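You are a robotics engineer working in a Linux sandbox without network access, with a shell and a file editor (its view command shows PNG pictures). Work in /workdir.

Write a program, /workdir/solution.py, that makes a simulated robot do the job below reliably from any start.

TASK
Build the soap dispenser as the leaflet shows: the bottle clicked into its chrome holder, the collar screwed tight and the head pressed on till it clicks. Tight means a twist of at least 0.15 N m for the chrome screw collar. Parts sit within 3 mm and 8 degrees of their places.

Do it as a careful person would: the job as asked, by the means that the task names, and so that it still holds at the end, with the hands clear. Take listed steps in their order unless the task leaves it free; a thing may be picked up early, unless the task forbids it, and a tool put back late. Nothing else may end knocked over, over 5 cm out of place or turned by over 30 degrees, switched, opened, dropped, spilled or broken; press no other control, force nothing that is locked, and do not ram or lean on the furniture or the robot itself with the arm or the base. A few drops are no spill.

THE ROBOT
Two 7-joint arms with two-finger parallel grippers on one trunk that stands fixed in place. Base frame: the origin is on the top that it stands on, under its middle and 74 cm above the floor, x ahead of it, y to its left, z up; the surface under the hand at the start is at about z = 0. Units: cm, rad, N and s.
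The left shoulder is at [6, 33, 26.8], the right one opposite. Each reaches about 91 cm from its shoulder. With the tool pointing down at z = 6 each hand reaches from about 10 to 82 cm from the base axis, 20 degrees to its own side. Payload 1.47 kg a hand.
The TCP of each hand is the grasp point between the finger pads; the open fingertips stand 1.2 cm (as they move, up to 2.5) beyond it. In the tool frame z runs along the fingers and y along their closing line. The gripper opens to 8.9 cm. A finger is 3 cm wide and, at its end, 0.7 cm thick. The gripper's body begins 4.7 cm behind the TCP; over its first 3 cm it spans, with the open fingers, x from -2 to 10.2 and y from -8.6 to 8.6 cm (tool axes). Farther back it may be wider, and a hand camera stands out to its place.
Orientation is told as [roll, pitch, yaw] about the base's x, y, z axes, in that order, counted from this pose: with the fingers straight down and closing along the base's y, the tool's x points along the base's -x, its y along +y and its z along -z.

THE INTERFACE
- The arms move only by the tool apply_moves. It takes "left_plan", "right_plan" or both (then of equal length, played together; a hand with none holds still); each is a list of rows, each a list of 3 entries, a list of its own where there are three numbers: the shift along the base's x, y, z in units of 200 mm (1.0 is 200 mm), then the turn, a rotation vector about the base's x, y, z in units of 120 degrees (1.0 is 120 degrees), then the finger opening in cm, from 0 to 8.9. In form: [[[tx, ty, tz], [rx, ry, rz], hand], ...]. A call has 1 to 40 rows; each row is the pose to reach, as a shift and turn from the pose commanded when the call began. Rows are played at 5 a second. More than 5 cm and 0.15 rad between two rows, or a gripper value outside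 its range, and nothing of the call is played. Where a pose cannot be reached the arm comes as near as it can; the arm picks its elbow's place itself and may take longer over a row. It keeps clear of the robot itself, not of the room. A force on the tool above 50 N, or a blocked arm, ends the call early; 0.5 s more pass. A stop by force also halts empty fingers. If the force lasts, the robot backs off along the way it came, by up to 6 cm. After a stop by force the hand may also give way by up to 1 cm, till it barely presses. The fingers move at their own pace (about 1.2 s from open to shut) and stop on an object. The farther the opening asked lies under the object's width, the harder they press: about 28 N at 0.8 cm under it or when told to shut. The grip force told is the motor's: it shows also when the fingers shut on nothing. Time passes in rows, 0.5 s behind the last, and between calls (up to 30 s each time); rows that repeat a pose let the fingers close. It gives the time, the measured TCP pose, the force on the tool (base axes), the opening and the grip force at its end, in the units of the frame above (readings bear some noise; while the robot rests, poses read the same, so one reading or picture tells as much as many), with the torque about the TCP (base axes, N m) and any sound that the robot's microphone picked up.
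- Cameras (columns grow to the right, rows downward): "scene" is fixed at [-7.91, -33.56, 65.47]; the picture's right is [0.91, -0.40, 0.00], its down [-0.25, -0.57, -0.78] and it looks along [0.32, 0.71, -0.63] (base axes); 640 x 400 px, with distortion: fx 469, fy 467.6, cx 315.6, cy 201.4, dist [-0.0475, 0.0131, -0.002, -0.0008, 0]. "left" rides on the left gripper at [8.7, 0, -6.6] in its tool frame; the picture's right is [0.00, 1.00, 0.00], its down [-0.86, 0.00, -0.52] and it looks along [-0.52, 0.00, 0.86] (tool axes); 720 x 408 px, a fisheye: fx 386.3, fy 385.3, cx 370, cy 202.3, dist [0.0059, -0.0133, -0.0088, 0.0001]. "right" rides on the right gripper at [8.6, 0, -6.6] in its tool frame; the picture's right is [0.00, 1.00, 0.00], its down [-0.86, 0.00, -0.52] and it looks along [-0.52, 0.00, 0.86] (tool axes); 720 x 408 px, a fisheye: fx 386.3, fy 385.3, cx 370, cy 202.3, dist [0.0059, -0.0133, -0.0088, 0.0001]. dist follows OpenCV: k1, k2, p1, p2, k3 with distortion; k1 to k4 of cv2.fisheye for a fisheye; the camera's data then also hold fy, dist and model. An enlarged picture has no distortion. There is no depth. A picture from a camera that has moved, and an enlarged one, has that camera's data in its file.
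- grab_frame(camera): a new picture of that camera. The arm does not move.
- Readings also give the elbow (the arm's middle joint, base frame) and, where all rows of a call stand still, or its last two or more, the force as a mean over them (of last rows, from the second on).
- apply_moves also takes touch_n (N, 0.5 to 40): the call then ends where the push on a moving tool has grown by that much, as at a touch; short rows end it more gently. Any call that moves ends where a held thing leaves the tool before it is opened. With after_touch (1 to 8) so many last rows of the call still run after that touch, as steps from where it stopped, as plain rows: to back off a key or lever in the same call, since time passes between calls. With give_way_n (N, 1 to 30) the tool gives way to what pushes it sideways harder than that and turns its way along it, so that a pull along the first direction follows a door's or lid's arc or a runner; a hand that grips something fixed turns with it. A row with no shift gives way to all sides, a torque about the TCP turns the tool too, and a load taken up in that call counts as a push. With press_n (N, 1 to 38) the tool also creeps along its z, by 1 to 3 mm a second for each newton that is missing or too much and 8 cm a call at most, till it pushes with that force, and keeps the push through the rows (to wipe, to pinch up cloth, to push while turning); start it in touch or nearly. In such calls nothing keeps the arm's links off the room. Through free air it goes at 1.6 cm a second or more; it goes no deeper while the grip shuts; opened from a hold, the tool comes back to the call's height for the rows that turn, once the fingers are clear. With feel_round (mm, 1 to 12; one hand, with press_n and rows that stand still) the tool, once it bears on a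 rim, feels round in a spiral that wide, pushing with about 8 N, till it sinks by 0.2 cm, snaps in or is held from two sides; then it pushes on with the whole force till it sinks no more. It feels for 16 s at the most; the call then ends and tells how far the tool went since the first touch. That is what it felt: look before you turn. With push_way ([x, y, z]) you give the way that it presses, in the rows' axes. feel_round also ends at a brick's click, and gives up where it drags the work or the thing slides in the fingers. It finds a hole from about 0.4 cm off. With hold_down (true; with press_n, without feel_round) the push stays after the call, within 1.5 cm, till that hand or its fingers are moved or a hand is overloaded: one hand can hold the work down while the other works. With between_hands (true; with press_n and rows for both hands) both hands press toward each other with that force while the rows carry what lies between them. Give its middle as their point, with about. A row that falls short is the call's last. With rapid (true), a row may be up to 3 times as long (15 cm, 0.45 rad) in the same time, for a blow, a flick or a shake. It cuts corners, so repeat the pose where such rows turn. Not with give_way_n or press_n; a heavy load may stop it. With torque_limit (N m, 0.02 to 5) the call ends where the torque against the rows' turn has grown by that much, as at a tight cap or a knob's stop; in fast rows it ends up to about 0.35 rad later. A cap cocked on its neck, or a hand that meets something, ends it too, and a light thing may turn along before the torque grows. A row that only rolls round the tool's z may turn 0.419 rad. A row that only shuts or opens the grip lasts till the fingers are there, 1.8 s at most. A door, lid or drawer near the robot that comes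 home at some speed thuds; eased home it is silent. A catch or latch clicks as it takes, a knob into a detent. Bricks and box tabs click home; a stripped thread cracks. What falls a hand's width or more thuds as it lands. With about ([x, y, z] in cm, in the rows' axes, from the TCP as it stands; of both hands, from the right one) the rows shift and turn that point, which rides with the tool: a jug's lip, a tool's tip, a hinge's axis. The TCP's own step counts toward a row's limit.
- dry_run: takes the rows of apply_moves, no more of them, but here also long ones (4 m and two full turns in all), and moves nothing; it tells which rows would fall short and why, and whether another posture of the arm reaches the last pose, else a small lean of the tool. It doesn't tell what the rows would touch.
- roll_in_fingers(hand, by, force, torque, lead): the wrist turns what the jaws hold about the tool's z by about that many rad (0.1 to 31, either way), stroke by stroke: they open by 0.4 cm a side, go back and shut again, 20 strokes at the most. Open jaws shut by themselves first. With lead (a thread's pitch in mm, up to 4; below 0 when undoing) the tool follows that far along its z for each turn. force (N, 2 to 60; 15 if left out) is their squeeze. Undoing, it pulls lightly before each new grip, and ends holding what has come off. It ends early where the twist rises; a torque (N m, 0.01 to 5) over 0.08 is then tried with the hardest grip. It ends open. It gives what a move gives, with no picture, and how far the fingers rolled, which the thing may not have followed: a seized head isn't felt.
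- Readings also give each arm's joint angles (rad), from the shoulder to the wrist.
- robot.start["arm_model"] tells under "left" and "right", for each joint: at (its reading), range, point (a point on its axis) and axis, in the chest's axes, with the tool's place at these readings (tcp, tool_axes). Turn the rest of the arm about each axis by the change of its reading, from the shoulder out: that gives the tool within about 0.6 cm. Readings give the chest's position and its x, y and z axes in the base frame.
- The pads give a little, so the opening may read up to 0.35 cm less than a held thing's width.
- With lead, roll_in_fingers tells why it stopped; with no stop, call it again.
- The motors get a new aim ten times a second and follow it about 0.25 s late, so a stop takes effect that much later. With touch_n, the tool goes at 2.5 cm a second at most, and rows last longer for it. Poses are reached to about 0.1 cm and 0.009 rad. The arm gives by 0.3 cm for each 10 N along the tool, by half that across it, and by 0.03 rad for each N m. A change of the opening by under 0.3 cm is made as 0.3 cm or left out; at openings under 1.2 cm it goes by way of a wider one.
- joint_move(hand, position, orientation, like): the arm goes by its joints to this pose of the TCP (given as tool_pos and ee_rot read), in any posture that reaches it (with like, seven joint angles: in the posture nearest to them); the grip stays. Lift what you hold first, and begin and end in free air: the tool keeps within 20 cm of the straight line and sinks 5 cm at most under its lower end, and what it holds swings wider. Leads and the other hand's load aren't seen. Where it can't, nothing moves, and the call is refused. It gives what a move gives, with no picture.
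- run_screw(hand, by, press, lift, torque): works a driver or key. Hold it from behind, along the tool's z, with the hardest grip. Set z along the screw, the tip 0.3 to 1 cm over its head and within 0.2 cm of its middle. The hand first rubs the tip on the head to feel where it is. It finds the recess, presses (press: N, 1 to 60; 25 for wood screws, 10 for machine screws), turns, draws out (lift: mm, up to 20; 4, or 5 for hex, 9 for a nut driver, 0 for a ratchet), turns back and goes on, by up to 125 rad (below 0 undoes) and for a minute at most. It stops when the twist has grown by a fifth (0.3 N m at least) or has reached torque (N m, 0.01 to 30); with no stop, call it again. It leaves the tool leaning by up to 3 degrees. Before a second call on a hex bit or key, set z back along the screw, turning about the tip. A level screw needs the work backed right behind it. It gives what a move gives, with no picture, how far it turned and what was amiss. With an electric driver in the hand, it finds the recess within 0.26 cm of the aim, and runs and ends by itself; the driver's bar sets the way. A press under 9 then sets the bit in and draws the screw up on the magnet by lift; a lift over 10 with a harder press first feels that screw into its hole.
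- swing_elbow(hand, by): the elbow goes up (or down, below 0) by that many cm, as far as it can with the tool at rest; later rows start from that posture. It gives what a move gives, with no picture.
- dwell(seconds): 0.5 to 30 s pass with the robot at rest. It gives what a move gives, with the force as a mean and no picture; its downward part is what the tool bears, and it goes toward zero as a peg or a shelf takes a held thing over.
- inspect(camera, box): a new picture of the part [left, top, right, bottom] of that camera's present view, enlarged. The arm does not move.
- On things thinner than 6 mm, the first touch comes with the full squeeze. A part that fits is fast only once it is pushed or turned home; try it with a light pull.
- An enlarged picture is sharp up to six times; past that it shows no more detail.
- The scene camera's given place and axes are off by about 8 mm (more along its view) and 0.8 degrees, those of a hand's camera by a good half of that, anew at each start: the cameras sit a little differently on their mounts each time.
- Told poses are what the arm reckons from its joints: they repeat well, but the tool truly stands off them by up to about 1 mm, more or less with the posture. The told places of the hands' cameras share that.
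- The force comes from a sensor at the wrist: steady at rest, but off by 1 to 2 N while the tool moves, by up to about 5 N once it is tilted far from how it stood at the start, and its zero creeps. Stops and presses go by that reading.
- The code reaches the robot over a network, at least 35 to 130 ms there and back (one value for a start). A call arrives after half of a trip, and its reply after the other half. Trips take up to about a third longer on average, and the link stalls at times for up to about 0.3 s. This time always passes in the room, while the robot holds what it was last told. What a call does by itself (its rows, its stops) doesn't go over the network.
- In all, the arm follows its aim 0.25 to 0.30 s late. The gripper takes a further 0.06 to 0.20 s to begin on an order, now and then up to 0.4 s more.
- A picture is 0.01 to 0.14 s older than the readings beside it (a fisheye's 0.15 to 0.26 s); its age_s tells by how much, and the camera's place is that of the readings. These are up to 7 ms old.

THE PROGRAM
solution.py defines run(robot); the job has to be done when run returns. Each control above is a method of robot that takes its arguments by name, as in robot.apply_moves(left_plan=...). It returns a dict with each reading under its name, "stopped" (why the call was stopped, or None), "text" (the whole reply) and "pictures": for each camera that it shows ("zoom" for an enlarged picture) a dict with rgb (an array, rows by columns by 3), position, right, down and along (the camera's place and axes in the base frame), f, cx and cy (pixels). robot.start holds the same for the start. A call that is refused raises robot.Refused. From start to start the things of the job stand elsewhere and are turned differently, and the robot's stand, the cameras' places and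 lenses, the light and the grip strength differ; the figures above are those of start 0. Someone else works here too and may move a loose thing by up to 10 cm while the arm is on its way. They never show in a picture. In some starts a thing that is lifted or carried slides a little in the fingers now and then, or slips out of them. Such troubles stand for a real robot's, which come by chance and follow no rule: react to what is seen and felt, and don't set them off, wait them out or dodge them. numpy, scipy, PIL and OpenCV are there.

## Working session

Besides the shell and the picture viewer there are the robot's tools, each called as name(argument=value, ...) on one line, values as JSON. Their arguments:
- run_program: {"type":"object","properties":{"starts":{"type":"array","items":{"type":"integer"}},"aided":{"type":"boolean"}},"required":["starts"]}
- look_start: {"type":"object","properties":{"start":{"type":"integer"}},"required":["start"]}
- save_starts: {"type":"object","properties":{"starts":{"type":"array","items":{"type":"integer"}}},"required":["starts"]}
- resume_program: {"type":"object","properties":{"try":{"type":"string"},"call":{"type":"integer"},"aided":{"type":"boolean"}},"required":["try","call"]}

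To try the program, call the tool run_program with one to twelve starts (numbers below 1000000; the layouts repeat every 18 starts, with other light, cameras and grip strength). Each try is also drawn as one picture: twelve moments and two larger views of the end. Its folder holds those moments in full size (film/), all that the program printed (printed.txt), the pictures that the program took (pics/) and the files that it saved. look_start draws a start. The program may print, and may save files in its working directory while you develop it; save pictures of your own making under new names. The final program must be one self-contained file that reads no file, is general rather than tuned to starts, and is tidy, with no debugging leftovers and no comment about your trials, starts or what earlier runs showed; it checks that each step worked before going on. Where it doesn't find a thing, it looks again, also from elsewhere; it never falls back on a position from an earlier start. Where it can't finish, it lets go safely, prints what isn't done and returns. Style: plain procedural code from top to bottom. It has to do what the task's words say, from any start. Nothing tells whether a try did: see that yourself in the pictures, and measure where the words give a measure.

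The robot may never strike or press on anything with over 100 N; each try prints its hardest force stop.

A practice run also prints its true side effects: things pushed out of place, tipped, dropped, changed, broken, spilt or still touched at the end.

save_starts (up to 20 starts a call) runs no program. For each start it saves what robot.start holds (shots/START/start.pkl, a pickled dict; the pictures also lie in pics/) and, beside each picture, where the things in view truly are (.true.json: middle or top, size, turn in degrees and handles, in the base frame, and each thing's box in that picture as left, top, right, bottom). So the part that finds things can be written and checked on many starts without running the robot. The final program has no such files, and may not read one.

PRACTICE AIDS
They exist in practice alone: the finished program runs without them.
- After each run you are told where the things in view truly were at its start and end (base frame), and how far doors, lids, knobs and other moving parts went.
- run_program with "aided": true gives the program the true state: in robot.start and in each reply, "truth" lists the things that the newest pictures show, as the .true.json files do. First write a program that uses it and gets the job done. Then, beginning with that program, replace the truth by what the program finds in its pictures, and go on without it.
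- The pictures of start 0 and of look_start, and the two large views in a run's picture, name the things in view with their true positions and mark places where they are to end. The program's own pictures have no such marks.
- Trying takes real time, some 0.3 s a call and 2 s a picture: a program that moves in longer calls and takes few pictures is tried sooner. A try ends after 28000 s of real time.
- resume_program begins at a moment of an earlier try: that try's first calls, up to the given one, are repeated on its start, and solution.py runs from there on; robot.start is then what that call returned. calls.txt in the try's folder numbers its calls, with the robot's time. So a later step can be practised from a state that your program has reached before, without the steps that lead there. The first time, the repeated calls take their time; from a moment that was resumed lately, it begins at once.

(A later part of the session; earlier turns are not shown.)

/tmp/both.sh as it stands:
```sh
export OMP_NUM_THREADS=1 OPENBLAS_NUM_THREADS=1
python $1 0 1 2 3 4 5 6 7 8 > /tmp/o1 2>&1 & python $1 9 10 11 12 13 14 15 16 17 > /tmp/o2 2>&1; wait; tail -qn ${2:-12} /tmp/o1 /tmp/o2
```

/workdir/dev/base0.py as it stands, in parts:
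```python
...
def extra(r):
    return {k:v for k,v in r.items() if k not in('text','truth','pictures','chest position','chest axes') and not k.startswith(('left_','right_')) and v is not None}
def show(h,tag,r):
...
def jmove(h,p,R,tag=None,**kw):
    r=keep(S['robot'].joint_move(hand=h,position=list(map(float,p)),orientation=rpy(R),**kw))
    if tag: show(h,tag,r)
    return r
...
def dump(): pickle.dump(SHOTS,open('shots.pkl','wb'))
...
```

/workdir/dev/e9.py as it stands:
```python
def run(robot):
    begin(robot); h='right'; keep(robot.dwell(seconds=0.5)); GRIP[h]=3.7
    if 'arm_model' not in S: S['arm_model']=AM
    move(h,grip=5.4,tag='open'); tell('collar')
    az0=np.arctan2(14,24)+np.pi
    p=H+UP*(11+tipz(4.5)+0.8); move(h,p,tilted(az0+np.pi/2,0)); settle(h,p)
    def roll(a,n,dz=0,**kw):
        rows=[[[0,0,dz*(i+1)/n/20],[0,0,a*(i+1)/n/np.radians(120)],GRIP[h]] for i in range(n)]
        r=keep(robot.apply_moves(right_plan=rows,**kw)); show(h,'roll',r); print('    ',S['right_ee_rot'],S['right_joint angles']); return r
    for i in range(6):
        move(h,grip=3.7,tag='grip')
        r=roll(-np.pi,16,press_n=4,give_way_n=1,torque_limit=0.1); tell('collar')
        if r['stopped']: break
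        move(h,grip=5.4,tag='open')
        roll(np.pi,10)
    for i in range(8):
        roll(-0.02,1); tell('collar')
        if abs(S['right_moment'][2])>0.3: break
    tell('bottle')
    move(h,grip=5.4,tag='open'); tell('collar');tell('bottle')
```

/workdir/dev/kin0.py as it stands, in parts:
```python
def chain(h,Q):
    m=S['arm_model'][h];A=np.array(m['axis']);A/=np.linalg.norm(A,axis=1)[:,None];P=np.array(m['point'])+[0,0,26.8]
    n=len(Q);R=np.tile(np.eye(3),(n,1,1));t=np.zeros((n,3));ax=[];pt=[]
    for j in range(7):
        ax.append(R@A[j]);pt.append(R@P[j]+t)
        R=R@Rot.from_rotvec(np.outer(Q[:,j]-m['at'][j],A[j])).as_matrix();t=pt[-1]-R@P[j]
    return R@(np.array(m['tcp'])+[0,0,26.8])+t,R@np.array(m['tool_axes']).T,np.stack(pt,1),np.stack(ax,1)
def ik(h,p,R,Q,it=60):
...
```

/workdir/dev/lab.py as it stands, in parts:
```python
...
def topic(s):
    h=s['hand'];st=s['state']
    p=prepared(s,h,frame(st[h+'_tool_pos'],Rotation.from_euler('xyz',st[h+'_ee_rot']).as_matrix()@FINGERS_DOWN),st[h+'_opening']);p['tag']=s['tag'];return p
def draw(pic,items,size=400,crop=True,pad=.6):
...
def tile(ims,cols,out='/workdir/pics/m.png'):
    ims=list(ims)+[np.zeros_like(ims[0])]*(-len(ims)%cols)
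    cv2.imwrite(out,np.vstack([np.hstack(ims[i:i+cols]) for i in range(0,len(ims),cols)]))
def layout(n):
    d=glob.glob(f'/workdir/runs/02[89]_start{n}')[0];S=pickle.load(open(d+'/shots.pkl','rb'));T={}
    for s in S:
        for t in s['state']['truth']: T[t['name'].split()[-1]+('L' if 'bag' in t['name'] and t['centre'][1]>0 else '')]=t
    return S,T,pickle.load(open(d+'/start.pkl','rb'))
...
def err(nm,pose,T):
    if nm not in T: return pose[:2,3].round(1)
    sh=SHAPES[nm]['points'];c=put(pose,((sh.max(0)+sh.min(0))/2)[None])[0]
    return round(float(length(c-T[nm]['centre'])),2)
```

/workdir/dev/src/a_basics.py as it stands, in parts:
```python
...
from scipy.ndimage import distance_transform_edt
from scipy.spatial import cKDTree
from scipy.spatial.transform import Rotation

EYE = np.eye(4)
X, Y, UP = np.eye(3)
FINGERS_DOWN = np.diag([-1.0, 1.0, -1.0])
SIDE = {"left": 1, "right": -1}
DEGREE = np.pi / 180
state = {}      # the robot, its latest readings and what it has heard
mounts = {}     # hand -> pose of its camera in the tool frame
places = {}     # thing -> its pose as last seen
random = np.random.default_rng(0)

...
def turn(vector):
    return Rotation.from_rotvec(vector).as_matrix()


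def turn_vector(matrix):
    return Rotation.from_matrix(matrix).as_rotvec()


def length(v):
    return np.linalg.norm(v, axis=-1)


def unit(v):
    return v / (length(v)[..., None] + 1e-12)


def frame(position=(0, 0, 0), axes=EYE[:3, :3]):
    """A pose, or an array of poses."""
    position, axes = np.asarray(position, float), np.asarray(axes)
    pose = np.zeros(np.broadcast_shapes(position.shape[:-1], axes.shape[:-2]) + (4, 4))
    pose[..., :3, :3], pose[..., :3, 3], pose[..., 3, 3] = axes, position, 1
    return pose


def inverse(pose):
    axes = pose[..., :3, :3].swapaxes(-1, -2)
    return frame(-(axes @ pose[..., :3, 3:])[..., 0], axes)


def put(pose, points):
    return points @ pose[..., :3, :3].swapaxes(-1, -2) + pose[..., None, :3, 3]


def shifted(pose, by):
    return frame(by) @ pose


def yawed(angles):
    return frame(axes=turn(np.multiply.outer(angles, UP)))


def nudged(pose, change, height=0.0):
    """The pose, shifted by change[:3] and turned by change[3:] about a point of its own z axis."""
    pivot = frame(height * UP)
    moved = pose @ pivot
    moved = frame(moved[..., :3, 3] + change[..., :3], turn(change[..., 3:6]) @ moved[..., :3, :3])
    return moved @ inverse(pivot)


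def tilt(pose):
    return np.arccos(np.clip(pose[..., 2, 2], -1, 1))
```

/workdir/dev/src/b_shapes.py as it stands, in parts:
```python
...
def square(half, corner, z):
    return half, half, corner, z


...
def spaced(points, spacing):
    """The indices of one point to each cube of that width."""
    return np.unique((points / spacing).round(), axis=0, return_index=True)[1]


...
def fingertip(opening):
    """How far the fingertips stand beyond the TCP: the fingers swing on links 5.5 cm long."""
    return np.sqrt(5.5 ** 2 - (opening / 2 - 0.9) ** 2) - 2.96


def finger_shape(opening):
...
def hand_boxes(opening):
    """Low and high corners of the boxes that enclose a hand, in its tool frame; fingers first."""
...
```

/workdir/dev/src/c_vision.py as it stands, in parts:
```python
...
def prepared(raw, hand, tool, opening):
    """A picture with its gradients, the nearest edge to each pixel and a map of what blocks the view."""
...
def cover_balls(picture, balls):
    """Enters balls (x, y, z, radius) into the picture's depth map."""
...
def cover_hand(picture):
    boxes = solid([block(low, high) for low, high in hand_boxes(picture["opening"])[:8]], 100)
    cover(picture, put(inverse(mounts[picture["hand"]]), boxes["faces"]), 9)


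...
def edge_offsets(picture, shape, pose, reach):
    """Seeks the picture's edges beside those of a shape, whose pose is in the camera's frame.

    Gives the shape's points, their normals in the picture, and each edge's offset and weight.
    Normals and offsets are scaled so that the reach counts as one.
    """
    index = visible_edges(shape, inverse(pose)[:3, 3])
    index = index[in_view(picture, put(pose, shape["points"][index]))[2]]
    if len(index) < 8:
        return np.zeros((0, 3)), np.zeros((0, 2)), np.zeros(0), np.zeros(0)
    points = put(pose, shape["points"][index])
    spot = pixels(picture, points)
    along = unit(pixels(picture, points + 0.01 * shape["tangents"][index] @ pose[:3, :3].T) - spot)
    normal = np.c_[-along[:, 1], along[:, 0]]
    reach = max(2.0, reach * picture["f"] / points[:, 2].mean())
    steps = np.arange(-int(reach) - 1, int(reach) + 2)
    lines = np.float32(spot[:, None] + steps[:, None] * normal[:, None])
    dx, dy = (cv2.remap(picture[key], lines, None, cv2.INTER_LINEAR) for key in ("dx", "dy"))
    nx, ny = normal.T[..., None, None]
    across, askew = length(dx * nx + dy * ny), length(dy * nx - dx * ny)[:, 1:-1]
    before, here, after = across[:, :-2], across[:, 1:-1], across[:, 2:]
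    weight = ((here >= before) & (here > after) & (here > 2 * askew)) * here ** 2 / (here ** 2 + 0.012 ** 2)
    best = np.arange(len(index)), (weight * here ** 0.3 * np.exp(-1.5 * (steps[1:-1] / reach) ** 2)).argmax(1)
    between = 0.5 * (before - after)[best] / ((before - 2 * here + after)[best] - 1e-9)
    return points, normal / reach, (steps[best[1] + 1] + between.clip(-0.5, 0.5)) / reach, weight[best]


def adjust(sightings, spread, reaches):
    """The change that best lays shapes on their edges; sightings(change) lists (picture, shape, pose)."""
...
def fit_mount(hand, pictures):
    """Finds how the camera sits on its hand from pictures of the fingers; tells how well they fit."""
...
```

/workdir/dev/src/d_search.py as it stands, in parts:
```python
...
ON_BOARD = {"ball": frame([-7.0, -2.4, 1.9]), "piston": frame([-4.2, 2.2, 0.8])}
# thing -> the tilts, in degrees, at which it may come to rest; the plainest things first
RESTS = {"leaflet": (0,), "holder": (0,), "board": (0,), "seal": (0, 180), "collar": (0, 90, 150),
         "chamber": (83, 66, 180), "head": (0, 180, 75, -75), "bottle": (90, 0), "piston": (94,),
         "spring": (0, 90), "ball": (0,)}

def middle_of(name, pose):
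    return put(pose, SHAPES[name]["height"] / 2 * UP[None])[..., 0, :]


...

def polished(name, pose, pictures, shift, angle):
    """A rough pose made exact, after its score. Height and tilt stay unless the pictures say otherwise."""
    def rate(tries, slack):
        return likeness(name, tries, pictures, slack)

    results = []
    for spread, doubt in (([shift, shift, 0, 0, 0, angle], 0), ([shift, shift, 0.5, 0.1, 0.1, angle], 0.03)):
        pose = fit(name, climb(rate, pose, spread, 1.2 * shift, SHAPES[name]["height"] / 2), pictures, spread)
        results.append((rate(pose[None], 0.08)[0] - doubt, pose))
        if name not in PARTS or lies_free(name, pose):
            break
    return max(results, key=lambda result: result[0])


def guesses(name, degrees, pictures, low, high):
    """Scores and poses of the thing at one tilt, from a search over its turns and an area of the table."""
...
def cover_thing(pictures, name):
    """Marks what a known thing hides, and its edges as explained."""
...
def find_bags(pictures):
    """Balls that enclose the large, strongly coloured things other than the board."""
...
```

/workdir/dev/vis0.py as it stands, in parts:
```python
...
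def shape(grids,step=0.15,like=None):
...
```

```bash
cd /workdir; cat > dev/src/e_arm.py <<'E'
# ---------------------------------------------------------------- readings and plain moves

def call(control, **arguments):
    reply = getattr(state["robot"], control)(**arguments)
    state.update(reply)
    state["sounds"] += re.findall("snap|pop", str(reply.get("heard")))
    return reply


def tool(hand):
    return frame(state[hand + "_tool_pos"], Rotation.from_euler("xyz", state[hand + "_ee_rot"]).as_matrix() @ FINGERS_DOWN)


def joints(hand):
    return np.array(state[hand + "_joint angles"])


def other_than(hand):
    return "left" if hand == "right" else "right"


def play(hand, shift, turning, count, rest=0, **options):
    """Plays even rows to a shift and turn, and more rows at rest; tells why they ended early, if they did."""
    rows = [[(share * shift / 20).tolist(), (share * turning / (120 * DEGREE)).tolist(), float(openings[hand])]
            for share in np.minimum(1, np.arange(1, count + rest + 1) / count)]
    return call("apply_moves", **{hand + "_plan": rows}, **options)["stopped"]


def move(hand, pose, step=2.0, **options):
    """Moves the tool along a straight line."""
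    now = tool(hand)
    shift, turning = (pose - now)[:3, 3], turn_vector(pose[:3, :3] @ now[:3, :3].T)
    return play(hand, shift, turning, min(36, 1 + int(max(length(shift) / step, length(turning) / 0.1))), **options)


def grip(hand, opening, **options):
    if opening != openings[hand]:
        openings[hand] = opening
        play(hand, STILL, STILL, 1, **options)


def look(hand, point=None, half=0.0, box=(166, 0, 574, 408)):
    """An enlarged picture: of the box, or of what lies within 'half' of the point."""
    if point is not None:
        lens, ray = state["lenses"][hand], put(inverse(tool(hand) @ mounts[hand]), point[None])[0]
        spot = [lens["cx"], lens["cy"]] + unit(ray[:2]) * lens["f"] * np.arctan2(length(ray[:2]), ray[2])
        side = int(np.clip(2 * lens["f"] * half / length(ray), 130, 408))
        left, top = np.clip(spot - side / 2, 0, [720 - side, 408 - side]).astype(int).tolist()
        box = left, top, left + side, top + side
    raw = call("inspect", camera=hand, box=list(box))["pictures"]["zoom"]
    return prepared(raw, hand, tool(hand), state[hand + "_opening"])


# ---------------------------------------------------------------- the arms among the things

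def chain(hand, angles):
    """For rows of joint angles: the tool's poses, and a point and the axis of each joint."""
    model = state["arm_model"][hand]
    pose = frame(np.tile(state["chest position"], (len(angles), 1)), np.transpose(state["chest axes"]))
    points, axes = [], []
    for point, axis, angle in zip(np.array(model["point"]), unit(np.array(model["axis"])), (angles - model["at"]).T):
        points.append(put(pose, point[None])[:, 0])
        axes.append(pose[:, :3, :3] @ axis)
        turned = turn(np.outer(angle, axis))
        pose = pose @ frame(point - turned @ point, turned)
    return pose @ frame(model["tcp"], np.transpose(model["tool_axes"])), np.stack(points, 1), np.stack(axes, 1)


def solve(hand, poses, angles):
    """Joint angles for the tool poses, from the given ones on, and whether they reach them."""
    low, high = np.transpose(state["arm_model"][hand]["range"])
    freedom = np.tile([1, 1, 0.4, 1, 1, 1, 1], (len(angles), 1))
    for _ in range(30):
        reached, points, axes = chain(hand, angles)
        miss = np.c_[(poses - reached)[:, :3, 3] / 25, turn_vector((poses @ inverse(reached))[:, :3, :3])]
        slope = np.concatenate([np.cross(axes, reached[:, None, :3, 3] - points) / 25, axes], 2) * freedom[..., None]
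        step = freedom * (slope @ np.linalg.solve(slope.swapaxes(1, 2) @ slope + 0.002 * np.eye(6), miss[..., None]))[..., 0]
        angles = np.clip(angles + step / np.maximum(1, 2 * abs(step).max(1))[:, None], low + 0.04, high - 0.04)
    return angles, length(miss) < 0.004


def postures(hand, poses):
    """The easiest joint angles for each tool pose, and their strain: infinite where it is out of reach."""
    wrists = put(poses, -25 * UP[None])[:, 0] - [6, 33 * SIDE[hand], 0]
    seeds = np.array([[0, 0, 0, 1.8, twist, 1.3, roll] for twist in (-0.7, 0.7) for roll in (-2, 0, 2)])
    seeds = seeds[:, None] + np.outer(-SIDE[hand] * np.arctan2(wrists[:, 1], wrists[:, 0]), np.eye(7)[0])
    angles, reached = solve(hand, np.tile(poses, (len(seeds), 1, 1)), seeds.reshape(-1, 7))
    spare = abs(angles[..., None] - state["arm_model"][hand]["range"]).min(2)
    strain = np.square(angles) @ [0.05, 0.1, 0.3, 0, 0.05, 0, 0.01] + (0.4 - spare).clip(0).sum(1)
    strain = np.where(reached, strain + (0.4 - abs(np.sin(angles[:, 5]))).clip(0), np.inf).reshape(len(seeds), -1)
    return angles.reshape(seeds.shape)[strain.argmin(0), np.arange(len(poses))], strain.min(0)


def with_radius(points, radius):
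    return np.concatenate([points, np.full(points.shape[:-1] + (1,), radius)], -1)


def arm_balls(hand, angles):
    """For rows of joint angles: the tool's poses, and balls that enclose the arm from wrist to shoulder."""
    poses, points, axes = chain(hand, angles)
    shoulder, upper, elbow, wrist = points[:, 1:5].swapaxes(0, 1)
    lower = wrist + axes[:, 4] * ((elbow - wrist) * axes[:, 4]).sum(1)[:, None]
    links = ((wrist, lower, 9, 6), (elbow, elbow, 1, 9), (upper, shoulder, 6, 7.5))
    return poses, np.concatenate([with_radius(np.linspace(a, b, n, axis=1), r) for a, b, n, r in links], 1)


def obstacles(hand, without=None):
    """Balls (x, y, z, radius) on everything that the hand could meet."""
    pose, arm = arm_balls(other_than(hand), joints(other_than(hand))[None])
    balls = [state["bags"], arm[0], with_radius(put(pose[0], np.array([[0, 0, -1], [3, 0, -9], [0, 0, -21]])), 9)]
    for name, place in places.items():
        if name != without:
            balls.append(with_radius(put(place, SHAPES[name]["skin"]), {"leaflet": 1.5, "stand": 0.3}.get(name, 0.03)))
    return np.vstack(balls)


def hand_gaps(poses, opening, balls):
    """The room round the fingers at each tool pose; the hand's body needs three times as much."""
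    low, high = np.float32(hand_boxes(opening).swapaxes(0, 1))
    middle, half = (high + low) / 2, (high - low) / 2
    gaps = put(poses, middle)[..., 2] - abs(poses[:, 2, :3]) @ half.T
    balls = np.float32(balls)
    for k in np.nonzero(gaps.min(1) > 0)[0]:
        points = put(np.float32(inverse(poses[k])), balls[:, :3])
        x, y, z = abs(points - np.float32([2.7, 0, -13])).T - balls[:, 3]
        near = (x < 13) & (y < 12) & (z < 18)
        outside = (abs(points[near, None] - middle) - half).clip(0)
        outside = np.sqrt(np.einsum("ijk,ijk->ij", outside, outside)) - balls[near, 3:]
        gaps[k] = np.minimum(gaps[k], outside.min(0, initial=9))
    return np.minimum(gaps[:, :6].min(1), gaps[:, 6:].min(1) / 3)


def robot_gaps(hand, angles, opening, balls, load=None):
    """The room round the hand, the arm and the points of a load, for rows of joint angles."""
    poses, arms = arm_balls(hand, angles)
    body = np.concatenate([arms[:, :13], with_radius(put(poses, np.array([[2, 0, -7], [0, 0, -22]])), 9)], 1)
    gaps = np.minimum(hand_gaps(poses, opening, np.vstack([balls, [6, 33 * SIDE[hand], 27, 8.5]])),
                      (np.minimum(body[..., :2] - state["room"][0], state["room"][1] - body[..., :2]).min(2)
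                       - body[..., 3]).min(1) / 3)
    tall = balls[(balls[:, 2] > 7) & (length(balls[:, :2] - [6, 33 * SIDE[hand]]) > 7)]
    for k, arm in enumerate(arms[:, :13]):
        gaps[k] = min(gaps[k], (cdist(arm[:, :3], tall[:, :3]) - arm[:, 3:] - tall[:, 3]).min() / 3,
                      (arm[:, 2] - arm[:, 3] - 7).min() / 3)
        if load is not None:
            points = put(poses[k], load)
            gaps[k] = min(gaps[k], points[:, 2].min(), (cdist(points, balls[:, :3]) - balls[:, 3]).min())
    return gaps


def lifted(hand, angles):
    """Joint angles that hold the tool higher up and well in front of the shoulder."""
    pose, base = chain(hand, angles[None])[0][0], np.array([6, 33 * SIDE[hand], 0])
    out = (pose[:3, 3] - base) * [1, 1, 0]
    spots = [np.minimum(base + unit(out) * max(length(out), 27) + z * UP, [far, 99, 99])
             for z, far in ((18, 99), (30, 40), (42, 32))]
    found, reached = solve(hand, frame(spots, pose[:3, :3]), np.tile(angles, (3, 1)))
    return list(found[reached])


def leg_cost(hand, start, end, balls, load):
    """The cost of a move by the joints: long, swerving and narrow ways cost more, blocked ones infinitely."""
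    path = np.linspace(start, end, 6 + int(10 * abs(end - start).max()))
    spots = chain(hand, path)[0][:, :3, 3]
    swerve = length(spots - np.linspace(spots[0], spots[-1], len(path))).max()
    if swerve > 17 or spots[:, 2].min() < min(spots[0, 2], spots[-1, 2]) - 4:
        return np.inf
    gaps = robot_gaps(hand, path, state[hand + "_opening"], balls, load)
    if gaps.min() < min(0.6, 0.8 * gaps[0] - 0.1, 1.1 * gaps[0] - 0.1, max(0.8 * gaps[-1], 0.05)):
        return np.inf
    return 1 + length(end - start) + 0.5 * length(np.diff(spots, axis=0)) @ (2 - gaps[1:]).clip(0)


def travel(hand, pose, posture):
    """Takes the tool to a pose in free air, by the cheapest clear way over some lifted postures."""
    load = None
    if held:
        points = SHAPES[held["name"]]["skin"]
        load = put(held["pose"], points[spaced(points, 1.2)])
    balls, start = obstacles(hand), joints(hand)
    above = lifted(hand, start) + lifted(hand, posture)
    stops = [start, posture, *above, *lifted(hand, (start + posture) / 2)[1:], np.array([0, -0.3, 0, 1.9, 0, 1.5, 0])]
    costs = np.full((len(stops), len(stops)), np.inf)
    known = np.eye(len(stops), dtype=bool)
    costs[~known] = (1 + cdist(stops, stops))[~known]
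    here = 0
    while here != 1:
        total, onward = dijkstra(costs.T, indices=1, return_predecessors=True)
        if np.isinf(total[here]):
            raise RuntimeError(f"the {hand} arm has no clear way")
        route = [here]
        while route[-1] != 1:
            route.append(onward[route[-1]])
        unchecked = [leg for leg in zip(route, route[1:]) if not known[leg]]
        for a, b in unchecked:
            known[a, b], costs[a, b] = True, leg_cost(hand, stops[a], stops[b], balls, load)
        if unchecked:
            continue
        aim = pose if route[1] == 1 else chain(hand, stops[route[1]][None])[0][0]
        try:
            reply = call("joint_move", hand=hand, position=aim[:3, 3].tolist(), like=stops[route[1]].tolist(),
                         orientation=Rotation.from_matrix(aim[:3, :3] @ FINGERS_DOWN).as_euler("xyz").tolist())
        except state["robot"].Refused:
            costs[here, route[1]] = np.inf
            continue
        if reply["stopped"]:
            raise RuntimeError(reply["stopped"])
        here = route[1]


def in_reach(hand, pose, by_rows=False):
    """Whether the robot itself holds that the tool can get there."""
    now = tool(hand)
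    row = [((pose - now)[:3, 3] / 20).tolist(), (turn_vector(pose[:3, :3] @ now[:3, :3].T) / (120 * DEGREE)).tolist()]
    text = state["robot"].dry_run(**{hand + "_plan": [row + [float(openings[hand])]]})["text"]
    return "every row is in reach" in text or (not by_rows and "another posture of the arm reaches" in text)


def go_to_any(hand, poses, costs=0.0):
    """Travels to the handiest of the tool poses and gives its index."""
    angles, strain = postures(hand, poses)
    costs = costs + strain + 0.04 * length(angles - joints(hand))
    balls = obstacles(hand)
    for k in np.argsort(costs)[:np.isfinite(costs).sum()]:
        if robot_gaps(hand, angles[k:k + 1], state[hand + "_opening"], balls)[0] > 0.4:
            try:
                travel(hand, poses[k], angles[k])
                return k
            except RuntimeError as error:
                if "no clear way" not in str(error):
                    raise
    raise RuntimeError(f"the {hand} arm cannot get there")


def park(hand):
    """Raises the hand out of the other one's way."""
    pose = frame([26, 45 * SIDE[hand], 45], turn((np.pi + 0.55 * SIDE[hand]) * UP) @ FINGERS_DOWN)
    if length((pose - tool(hand))[:3, 3]) > 1:
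        travel(hand, pose, postures(hand, pose[None])[0][0])


def view_from(hand, point, distance, leans=(0,)):
    """Brings the camera to where it looks at the point, leaning by one of these angles from straight down."""
    park(other_than(hand))
    leaning = frame(axes=turn(np.outer(np.pi + np.array(leans), X))) @ frame(-distance * UP)
    cameras = frame(point) @ yawed(np.arange(12) * np.pi / 6)[None] @ leaning[:, None]
    go_to_any(hand, cameras.reshape(-1, 4, 4) @ inverse(mounts[hand]), np.repeat(np.arange(len(leans)), 12))


E
cat > dev/src/f_scene.py <<'E'
# ---------------------------------------------------------------- the survey

def nearest_hand(point):
    return "left" if point[1] > 0 else "right"


def calibrate(hand):
    """Finds the hand's camera mount, and gives the pictures of the fingers that it rests on."""
    pictures = []
    for opening, box in ((1.8, (250, 168, 490, 408)), (4.5, (250, 168, 490, 408)), (8.9, (166, 0, 574, 408))):
        grip(hand, opening)
        pictures.append(look(hand, box=box))
    if fit_mount(hand, pictures) < 0.2:
        mounts[hand] = CAMERA_MOUNT
        raise RuntimeError(f"the {hand} camera does not show the fingers")
    return pictures


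def best_guess(name, pictures, low, high):
    """The score and pose of the likeliest sighting in an area, or None. Refuted sightings are left out."""
    best = 0.0, None
    for degrees in RESTS[name]:
        for score, pose in guesses(name, degrees, pictures, low, high):
            doubts = sum(length(middle_of(name, pose) - spot) < 1.5 for other, spot in refuted if other == name)
            best = max(best, (score * 0.6 ** doubts, pose), key=lambda guess: guess[0])
        if best[0] > 0.85 * USUAL_SCORE[name]:
            break
    return best


def true_up(pictures, finger_pictures, things):
    """Corrects both camera mounts so that all pictures agree on the things."""
    fingers = [(picture, finger_shape(picture["opening"])) for picture in finger_pictures]

    def moved(change):
        return {name: nudged(pose, step) for (name, pose), step in zip({**mounts, **things}.items(), change.reshape(-1, 6))}

    def sightings(change):
        poses = moved(change)
        return ([(p, shape, inverse(poses[p["hand"]])) for p, shape in fingers]
                + [(p, SHAPES[name], inverse(p["tool"] @ poses[p["hand"]]) @ poses[name]) for p in pictures for name in things])

    spread = [0.1, 0.1, 0.1, 0.01, 0.01, 0.01] * 2 + [1, 1, 0, 0, 0, 0.03] * len(things)
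    poses = moved(adjust(sightings, spread, np.geomspace(0.1, 0.02, 14)))
    mounts.update({hand: poses[hand] for hand in SIDE})


def work_area(ahead=27):
    """Opposite corners of the part of the table round the holder."""
    x, y = places["holder"][:2, 3]
    return (1, y - 46), (x + ahead, y + 46)


def read_survey(pictures, finger_pictures):
    """Enters into 'places' all that the pictures show of the things not yet built in."""
    for name in set(places) - {"stand", "holder", "leaflet", *built}:
        del places[name]
    if finger_pictures:
        things = {name: best_guess(name, pictures, (8, -60), (55, 60)) for name in ("holder", "seal", "collar")}
        true_up(pictures, finger_pictures, {name: pose for name, (score, pose) in things.items() if score > 0.25})
    for name in places:
        cover_thing(pictures, name)
    for name in RESTS:
        if name in places:
            continue
        if name == "holder":
            score, pose = best_guess(name, pictures, (8, -45), (50, 45))
        elif name in ON_BOARD and name not in taken and "board" in places:
            score, pose = 1, places["board"] @ ON_BOARD[name]
        else:
            score, pose = best_guess(name, pictures, *work_area(45 if name == "leaflet" else 30))
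        if score > 0.45 * USUAL_SCORE[name]:
            places[name] = pose
            cover_thing(pictures, name)
        elif name in ("holder", "leaflet"):
            raise RuntimeError(f"the {name} is not in sight")
        if name == "board":
            state["bags"] = find_bags(pictures)
            for picture in pictures:
                cover_balls(picture, state["bags"])
    x, y = places["holder"][:2, 3]
    state["room"] = np.array([[-50, y - 86], [x + 42, y + 95]])


def survey():
    """Looks over the whole table with both hands, each time from somewhat other places."""
    pictures, finger_pictures = [], []
    first = "holder" not in places
    for hand, side in SIDE.items():
        for x, y in ((27, 46), (33, 26), (27, 7)):
            grip(hand, 8.9)
            view_from(hand, np.array([x, y * side, 0]) + (not first) * random.uniform(-4, 4, 3) * [1, 1, 0], 52, (0, 0.2))
            pictures.append(look(hand))
        if first:
            finger_pictures += calibrate(hand)
    for picture in pictures:
        cover_hand(picture)
    read_survey(pictures, finger_pictures)


E
python - <<'E'
s=open('/workdir/dev/src/a_basics.py').read()
s=s.replace('from scipy.spatial import cKDTree\n','from scipy.sparse.csgraph import dijkstra\nfrom scipy.spatial import cKDTree\nfrom scipy.spatial.distance import cdist\n')
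s=s.replace('X, Y, UP = np.eye(3)\n','X, Y, UP = np.eye(3)\nSTILL = np.zeros(3)\n')
s=s.replace('''random = np''','''openings = {}   # hand -> the opening last asked of it
held = {}       # hand, name and pose in the tool frame of the part being carried
taken = set()   # parts that have been lifted from where they lay at first
built = []      # parts that are in the dispenser
refuted = []    # (part, spot) where a closer look did not show the part
random = np''')
open('/workdir/dev/src/a_basics.py','w').write(s)
s=open('/workdir/dev/src/d_search.py').read()
s=s.replace('RESTS = {"leaflet": (0,), "holder": (0,),','RESTS = {"holder": (0,), "leaflet": (0,),')
s=s.replace('''

def middle_of''','''USUAL_SCORE = {"holder": 0.42, "leaflet": 0.48, "board": 0.46, "seal": 0.6, "collar": 0.44, "chamber": 0.5,
               "head": 0.44, "bottle": 0.26, "piston": 0.45, "spring": 0.38, "ball": 0.6}


def middle_of''',1)
open('/workdir/dev/src/d_search.py','w').write(s)
E
cat > /tmp/s3.py <<'E'
exec(open('/workdir/dev/lab.py').read())
MT=pickle.load(open('/workdir/dev/mounts.pkl','rb'))
for n in map(int,sys.argv[1:]):
    S,T,st=layout(n);t=time.time()
    for x in st['truth']:
        if 'leaflet' in x['name']: T['leaflet']=x
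    P=[topic(s) for s in S if s['tag']=='survey'];F=[]
    for h in SIDE:
        Q=[s for s in S if s['hand']==h and s['tag']!='wide'];f=[topic(s) for s in Q[-3:]];fit_mount(h,f);F+=f
    d=lambda:[(turn_vector(mounts[h][:3,:3]@MT[n][h][:3,:3].T)[:2]*1000).round().astype(int).tolist() for h in SIDE]
    d0=d()
    for p in P: cover_hand(p)
    places.clear();places['stand']=EYE
    read_survey(P,F)
    print(n,d0,d(),' '.join(f'{k[:2]} {err(k,places[k],T) if k in places else None}' for k in RESTS if k!='holder'),round(time.time()-t),flush=True)
    pickle.dump((dict(places),state['bags'],state['room']),open(f'/workdir/dev/pl/{n}.pkl','wb'))
E
bash /tmp/both.sh /tmp/s3.py
```

```text
0 [[1, -4], [0, -1]] [[0, -1], [1, 1]] le 0.22 bo 0.15 se 0.16 co 0.11 ch 0.13 he 0.19 bo 0.11 pi 0.18 sp 0.1 ba 0.16 27
1 [[0, 4], [-1, -2]] [[0, 0], [1, 1]] le 0.26 bo 0.11 se 0.07 co 0.06 ch 0.12 he 0.08 bo 0.05 pi 0.16 sp 0.27 ba 0.13 34
2 [[-2, 4], [-6, -1]] [[0, -1], [-5, 1]] le 0.06 bo 0.02 se 0.12 co 0.06 ch 0.11 he 0.1 bo 0.09 pi 0.1 sp 0.17 ba 0.09 40
3 [[-1, 0], [-4, -10]] [[0, 1], [-4, -7]] le 0.24 bo 0.24 se 0.4 co 0.08 ch 0.3 he 0.35 bo 0.33 pi 0.27 sp 0.23 ba 0.2 28
4 [[0, -2], [1, 5]] [[0, -3], [0, 3]] le 0.23 bo 0.16 se 0.08 co 0.12 ch 0.19 he 0.18 bo 2.27 pi 0.21 sp 0.07 ba 0.15 29
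5 [[0, 9], [-3, 3]] [[1, 4], [-2, -1]] le 0.33 bo 0.12 se 0.14 co 0.2 ch 0.25 he 0.1 bo 0.13 pi 0.09 sp 0.21 ba 0.11 51
6 [[-2, 0], [1, 7]] [[0, -1], [0, 0]] le 0.3 bo 0.03 se 0.06 co 0.05 ch 0.12 he 0.03 bo 0.06 pi 0.05 sp 0.09 ba 0.12 30
7 [[0, 2], [1, -4]] [[0, 1], [1, -1]] le 0.14 bo 0.11 se 0.07 co 0.16 ch 0.05 he 0.06 bo 0.18 pi 0.05 sp 0.07 ba 0.11 25
8 [[0, -5], [0, 1]] [[-1, -2], [0, 2]] le 0.25 bo 0.11 se 0.2 co 0.15 ch 0.06 he 0.12 bo 0.36 pi 0.09 sp 0.12 ba 0.18 23
9 [[-1, -2], [0, -4]] [[0, -3], [1, -5]] le 0.18 bo 0.04 se 0.18 co 0.21 ch 0.14 he 0.06 bo 0.08 pi 0.08 sp 0.05 ba 0.05 30
10 [[0, 5], [-2, 3]] [[0, 2], [0, -1]] le 0.47 bo 0.11 se 0.07 co 0.08 ch 0.12 he 0.09 bo 0.17 pi 0.07 sp 0.17 ba 0.06 35
11 [[0, 7], [-1, 4]] [[1, 6], [-3, 4]] le 0.38 bo 0.19 se 0.21 co 0.22 ch 0.26 he 0.22 bo 2.54 pi 0.14 sp 0.15 ba 0.15 42
12 [[-1, 3], [0, 4]] [[1, -1], [0, 1]] le 0.14 bo 0.17 se 0.08 co 0.1 ch 0.07 he 0.09 bo 0.11 pi 0.16 sp 0.12 ba 0.14 37
13 [[-2, 1], [1, -4]] [[-1, 2], [0, -2]] le 0.3 bo 0.1 se 0.12 co 0.11 ch 0.19 he 0.02 bo 0.22 pi 0.11 sp 0.09 ba 0.08 24
14 [[0, -2], [-1, 6]] [[0, 0], [0, 2]] le 0.36 bo 0.11 se 0.08 co 0.08 ch 0.09 he 0.03 bo 0.11 pi 0.14 sp 0.13 ba 0.1 28
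15 [[2, 7], [2, 9]] [[4, 8], [1, 8]] le 0.29 bo 0.34 se 0.32 co 0.35 ch 0.37 he 0.42 bo 2.66 pi 0.36 sp 0.17 ba 0.41 42
16 [[-2, 4], [1, 5]] [[1, 0], [2, 4]] le 0.35 bo 0.03 se 0.06 co 0.05 ch 0.6 he 0.08 bo 0.03 pi 0.07 sp 0.1 ba 0.05 47
17 [[-1, 8], [-2, 1]] [[-1, 6], [-4, 0]] le 0.49 bo 0.07 se 0.11 co 0.16 ch 0.18 he 0.25 bo 0.2 pi 0.11 sp 0.1 ba 0.12 55
```

```bash
cd /workdir; python - <<'E'
s=open('/workdir/dev/src/c_vision.py').read()
s=s.replace('reach = max(2.0, reach * picture["f"] / points[:, 2].mean())','reach = max(2.0, picture["f"] * min(0.014, reach / points[:, 2].mean()))')
open('/workdir/dev/src/c_vision.py','w').write(s)
s=open('/workdir/dev/src/f_scene.py').read()
s=s.replace('np.geomspace(0.1, 0.02, 14)','np.geomspace(0.8, 0.02, 24)')
open('/workdir/dev/src/f_scene.py','w').write(s)
E
cat > dev/src/g_plan.py <<'E'
# ---------------------------------------------------------------- choosing a grasp

# part -> low and high end of the band to grip, its width there, and the opening that holds it
GRIPS = {"bottle": (0.5, 8.5, 5.8, 5.0), "seal": (0.6, 0.9, 3.8, 3.5), "chamber": (6.4, 10.6, 2.22, 1.4),
         "ball": (0.5, 0.6, 1.1, 0.6), "spring": (0.1, 2.5, 1.58, 1.2), "piston": (1.8, 5.75, 1.0, 0.2),
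         "collar": (0.0, 2.35, 4.55, 3.7), "head": (2.52, 2.66, 3.12, 2.3)}


def equal_poses(name, pose):
    """All poses in which the part looks as it does in this one, in steps of 15 degrees."""
    if name in ROUND:
        axis = UP if name == "ball" else pose[:3, 2] * (-1 if name == "spring" and pose[2, 2] < 0 else 1)
        level = unit(np.cross(axis, X) if abs(axis[2]) > 0.99 else np.cross(UP, axis))
        pose = frame(middle_of(name, pose) - axis * SHAPES[name]["height"] / 2, np.c_[np.cross(level, axis), level, axis])
    poses = pose @ yawed(np.arange(0, 360, {"head": 360, "bottle": 90}.get(name, 15)) * DEGREE)
    if name == "spring" and tilt(pose) > 1:
        poses = np.concatenate([poses, poses @ frame(2.6 * UP, FINGERS_DOWN)])
    return poses


def holds(name, pitch):
    """Poses of the part between the pads, its top pitched toward the camera, and how firm each is."""
    low, high, width, _ = GRIPS[name]
    axes, tip = turn(-pitch * Y) @ FINGERS_DOWN, fingertip(width)
    spots = np.mgrid[-4:4.1:0.25, 0:1, tip - 3:tip + 3.5:0.1].reshape(3, -1).T
    poses = frame(spots - axes[:, 2] * (low + high) / 2, axes)
    x, _, z = put(poses, np.outer(np.linspace(low, high, 40), UP)).T
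    inset = np.minimum(1.46 - abs(x), 1.87 - abs(z - tip + 2))
    covered = (inset > 0.08).mean(0) * (high - low) / min(high - low, 2.6)
    firm = covered.clip(0, 1) * (inset.max(0) / 0.3).clip(0, 1)
    firm = firm * (firm > 0.5) * (0.75 + 0.25 * inset.max(0).clip(0, 1) - 0.05 * abs(x[inset.argmax(0), range(len(spots))]))
    order = np.argsort(-firm)[:np.count_nonzero(firm)]
    return poses[order], firm[order]


def grasps(name, goals, balls):
    """Rows (merit, tool pose, part in the tool frame) of the grasps that leave room here and at a goal."""
    width, shape = GRIPS[name][2], SHAPES[name]
    starts, found = equal_poses(name, places[name]), []
    for pitch in np.array([0, 10, 20, 30, 40, 50, 60, 70, 80, 90, -10, -20, -30, -40, -50, -60, -70, -80, -90]) * DEGREE:
        poses, firm = holds(name, pitch)
        for spin in yawed(np.arange(0, 360, 15 if name == "head" else 360) * DEGREE):
            slopes = [(ends @ inverse(poses[0] @ spin))[:, 2] for ends in (starts, goals)]
            here, there = (ends[(s[:, 2] < -0.3) & (abs(s[:, 1]) < 0.55)] for ends, s in zip((starts, goals), slopes))
            if not len(here) or not len(there):
                continue
            some = np.unique(np.geomspace(1, len(poses), 60).astype(int) - 1)
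            tools = inverse(poses[some] @ spin)
            own = shape["skin"][abs(put(spin, shape["skin"])[:, 1]) > width / 2 + 0.05]
            room = np.minimum(hand_gaps(tools + frame(20 * UP) - EYE, width, with_radius(own + 20 * UP, 0)),
                              np.max([hand_gaps(goal @ tools, width + 1.2, balls) for goal in there[::8]], 0))
            body = hand_gaps(tools + frame(20 * UP) - EYE, width + 1.2, with_radius(shape["skin"] + 20 * UP, 0))
            room = np.minimum(room, 2 * body)
            keep = np.nonzero(room > 0.12)[0]
            merit = firm[some] + 0.5 * room.clip(0, 0.4) - 0.1 * tilt(there[0] @ tools[0] @ frame(axes=FINGERS_DOWN)) ** 2
            for start in here if len(keep) else ():
                gaps = hand_gaps(start @ tools[keep], width + 1.0, balls)
                best = (merit[keep] + 1.5 * gaps.clip(-1, 0.35) + 0.1 * gaps.clip(0, 1.5) - 9 * (gaps < 0.08))
                pose = start @ tools[keep][best.argmax()]
                found.append((best.max() - 0.15 * (1 + pose[2, 2]), pose, inverse(tools[keep][best.argmax()])))
    return sorted((row for row in found if row[0] > 0), key=lambda row: -row[0])[:200]


def way_out(hand, name, pose, posture, grasp, balls):
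    """A clear straight shift away from a grasp, and the posture at its end; or None."""
    points = SHAPES[name]["skin"]
    back, axis = -pose[:3, 2], (pose @ grasp)[:3, 2]
    out = unit((pose[:3, 3] - [6, 33 * SIDE[hand], 0]) * [1, 1, 0])
    near = balls[length(balls[:, :3] - pose[:3, 3]) < 20]
    for way in unit(np.array([UP, UP + back, back, UP + 0.5 * out, UP + X, axis + 0.15 * UP, axis, 0.15 * UP - axis])):
        path = shifted(pose, np.outer([0, 0.4, 0.8, 1.3, 2, 3, 4, 5, 6, 7, 8], way))
        angles, reached = solve(hand, path, np.tile(posture, (len(path), 1)))
        if way[2] < 0.1 or not reached.all() or robot_gaps(hand, angles, GRIPS[name][2] + 1.0, balls).min() < 0.06:
            continue
        gaps = [(cdist(moved, near[:, :3]) - near[:, 3]).min(initial=9) for moved in put(path @ grasp, points)]
        if min(gaps[2:]) > 0.2 or (np.diff(np.minimum(gaps[1:], 0.4)).min() > -0.03 and gaps[-1] > 0.4):
            return 8 * way, angles[-1]
    return None


def landing(hand, name, grasp, goals, balls):
    """The handiest of the goals for a part that is held so: its cost, the tool's pose there and the posture above."""
    poses = goals @ inverse(grasp)
    above, strain = postures(hand, shifted(poses, HOVER[name] * UP))
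    below, reached = solve(hand, poses, above)
    strain = np.where(reached, strain + 0.02 * length(above - joints(hand)), np.inf)
    best = np.inf, None, None
    for k in np.argsort(strain):
        if strain[k] < best[0]:
            gap = robot_gaps(hand, np.linspace(below[k], above[k], 3), GRIPS[name][2] + 1.2, balls)
            cost = strain[k] + (0.4 - gap[0]).clip(0) + 0.4 * (2 - gap[2]).clip(0)
            if gap.min() > 0.08 and cost < best[0] and in_reach(hand, poses[k]):
                best = cost, poses[k], above[k]
    return best


def plan_grasp(name, goals):
    """The best grasp by which either hand can bring the part to one of the goals."""
    balls = {hand: obstacles(hand, name) for hand in SIDE}
    fixed = obstacles(None, name)
    rows = grasps(name, goals, fixed)
    options = []
    for hand in SIDE if rows else ():
        angles, strain = postures(hand, np.array([row[1] for row in rows]))
        strain += 0.03 * length(angles - joints(hand)) + 0.3 * (hand != nearest_hand(goals[0, :3, 3]))
        options += [(row[0] - 0.25 * s, hand, a, *row[1:]) for row, a, s in zip(rows, angles, strain) if s < np.inf]
    plans = []
    for merit, hand, posture, pose, grasp in sorted(options, key=lambda option: -option[0]):
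        if robot_gaps(hand, posture[None], GRIPS[name][2] + 1.0, balls[hand])[0] < 0.06:
            continue
        out = way_out(hand, name, pose, posture, grasp, balls[hand])
        if out and in_reach(hand, pose) and in_reach(hand, shifted(pose, out[0])):
            cost = landing(hand, name, grasp, goals, balls[hand])[0]
            if cost < np.inf:
                plans.append(dict(merit=merit - 0.25 * cost, hand=hand, pose=pose, grasp=grasp, way=out[0], posture=out[1]))
        if len(plans) == 3:
            break
    if not plans:
        raise RuntimeError(f"no grasp reaches the {name}")
    return max(plans, key=lambda plan: plan["merit"])


# part -> height of its lowest point when it is let go, when it is home, and how far over the first it hovers
LET_GO = {"bottle": 0.6, "seal": 11.8, "chamber": 6.0, "ball": 12.7, "spring": 11.8, "piston": 10.6,
          "collar": 11.0, "head": 17.2}
HOME = {"bottle": 0.52, "seal": 11.32, "chamber": 1.53, "ball": 8.15, "spring": 8.5, "piston": 10.6,
        "collar": 10.3, "head": 16.27}
HOVER = {"bottle": 7, "seal": 5, "chamber": 9, "ball": 4, "spring": 5, "piston": 6, "collar": 10, "head": 4}


def in_dispenser(height):
    """The pose of a part at that height over the holder, the head's nozzle toward the robot."""
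    holder = places["holder"]
    return shifted(holder, height * UP) @ yawed(0 if holder[0, 1] > 0 else np.pi)


E
python - <<'E'
s=open('/workdir/dev/src/e_arm.py').read()
a=s.index('def obstacles');b=s.index('    for name, place in places')
s=s[:a]+'''def parking(hand):
    return frame([26, 45 * SIDE[hand], 45], turn((np.pi + 0.55 * SIDE[hand]) * UP) @ FINGERS_DOWN)


def obstacles(hand, without=None):
    """Balls (x, y, z, radius) on the things and on the other arm, which is parked while this hand works."""
    balls = [state["bags"]]
    if hand:
        pose, arm = arm_balls(other_than(hand), state["parked"][other_than(hand)][None])
        balls += [arm[0], with_radius(put(pose[0], np.array([[0, 0, -1], [3, 0, -9], [0, 0, -21]])), 9)]
'''+s[b:]
a=s.index('    pose = frame([26, 45 * SIDE[hand], 45], turn((np.pi + 0.55 * SIDE[hand]) * UP) @ FINGERS_DOWN)\n    if');b=s.index('def view_from')
s=s[:a]+'''    if length((parking(hand) - tool(hand))[:3, 3]) > 1:
        travel(hand, parking(hand), state["parked"][hand])


'''+s[b:]
open('/workdir/dev/src/e_arm.py','w').write(s)
E
cat > /tmp/p1.py <<'E'
exec(open('/workdir/dev/lab.py').read())
in_reach=lambda *a,**k:True
for n in map(int,sys.argv[1:]):
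    st=pickle.load(open(glob.glob(f'/workdir/runs/02[89]_start{n}')[0]+'/start.pkl','rb'));state.update(st)
    pl,state['bags'],state['room']=pickle.load(open(f'/workdir/dev/pl/{n}.pkl','rb'));places.clear();places.update(pl)
    state['parked']={h:postures(h,parking(h)[None])[0][0] for h in SIDE}
    for h in SIDE: state[h+'_joint angles']=state['parked'][h]
    out=[];t=time.time()
    for nm in PARTS:
        try:
            p=plan_grasp(nm,equal_poses(nm,in_dispenser(LET_GO[nm])));g=p['grasp']
            gap=hand_gaps(p['pose'][None],GRIPS[nm][2]+1,obstacles(None,nm))[0]
            out.append(f"{nm[:2]} {p['hand'][0]} {np.degrees(np.arctan2(g[0,2],-g[2,2])):.0f}° m{p['merit']:.1f} g{gap:.1f}"+('' if p['way'][2]>7.99 else f" w{p['way'].round()}"))
        except RuntimeError as e: out.append(f'{nm} FAIL')
        places[nm]=in_dispenser(HOME[nm])
    print(n,'|'.join(out),round(time.time()-t),flush=True)
E
export OMP_NUM_THREADS=1 OPENBLAS_NUM_THREADS=1; timeout 500 python -m cProfile -s cumtime /tmp/p1.py 15 | head -24 | cut -c1-200
```

```text
15 bo r 70° m1.6 g1.5|se r 0° m1.5 g0.5|ch r -70° m1.0 g0.1|ba r -10° m1.0 g0.3|spring FAIL|pi r -10° m1.8 g1.5|co r 50° m1.2 g0.4|he r 0° m1.8 g1.6 33
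         4542743 function calls (4527174 primitive calls) in 33.337 seconds

   Ordered by: cumulative time

   ncalls  tottime  percall  cumtime  percall filename:lineno(function)
    437/1    0.005    0.000   33.339   33.339 {built-in method builtins.exec}
        1    0.001    0.001   33.339   33.339 p1.py:1(<module>)
        8    0.003    0.000   32.503    4.063 g_plan.py:97(plan_grasp)
        8    0.091    0.011   27.980    3.497 g_plan.py:36(grasps)
     3171   16.429    0.005   27.634    0.009 e_arm.py:123(hand_gaps)
    81413    0.026    0.000    3.635    0.000 einsumfunc.py:1057(einsum)
    81413    3.609    0.000    3.609    0.000 {built-in method numpy._core._multiarray_umath.c_einsum}
   102851    3.423    0.000    3.452    0.000 a_basics.py:66(put)
       76    0.211    0.003    2.715    0.036 e_arm.py:69(solve)
   129073    2.355    0.000    2.355    0.000 {method 'reduce' of 'numpy.ufunc' objects}
    92710    0.040    0.000    2.268    0.000 {method 'min' of 'numpy.ndarray' objects}
    92710    0.024    0.000    2.228    0.000 _methods.py:45(_amin)
       36    0.004    0.000    2.096    0.058 e_arm.py:82(postures)
       20    0.332    0.017    1.802    0.090 g_plan.py:64(way_out)
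       64    0.003    0.000    1.262    0.020 __init__.py:1(<module>)
       20    0.002    0.000    1.209    0.060 g_plan.py:81(landing)
     2437    0.405    0.000    1.138    0.000 e_arm.py:56(chain)
    88085    0.043    0.000    1.039    0.000 {method 'clip' of 'numpy.ndarray' objects}
```

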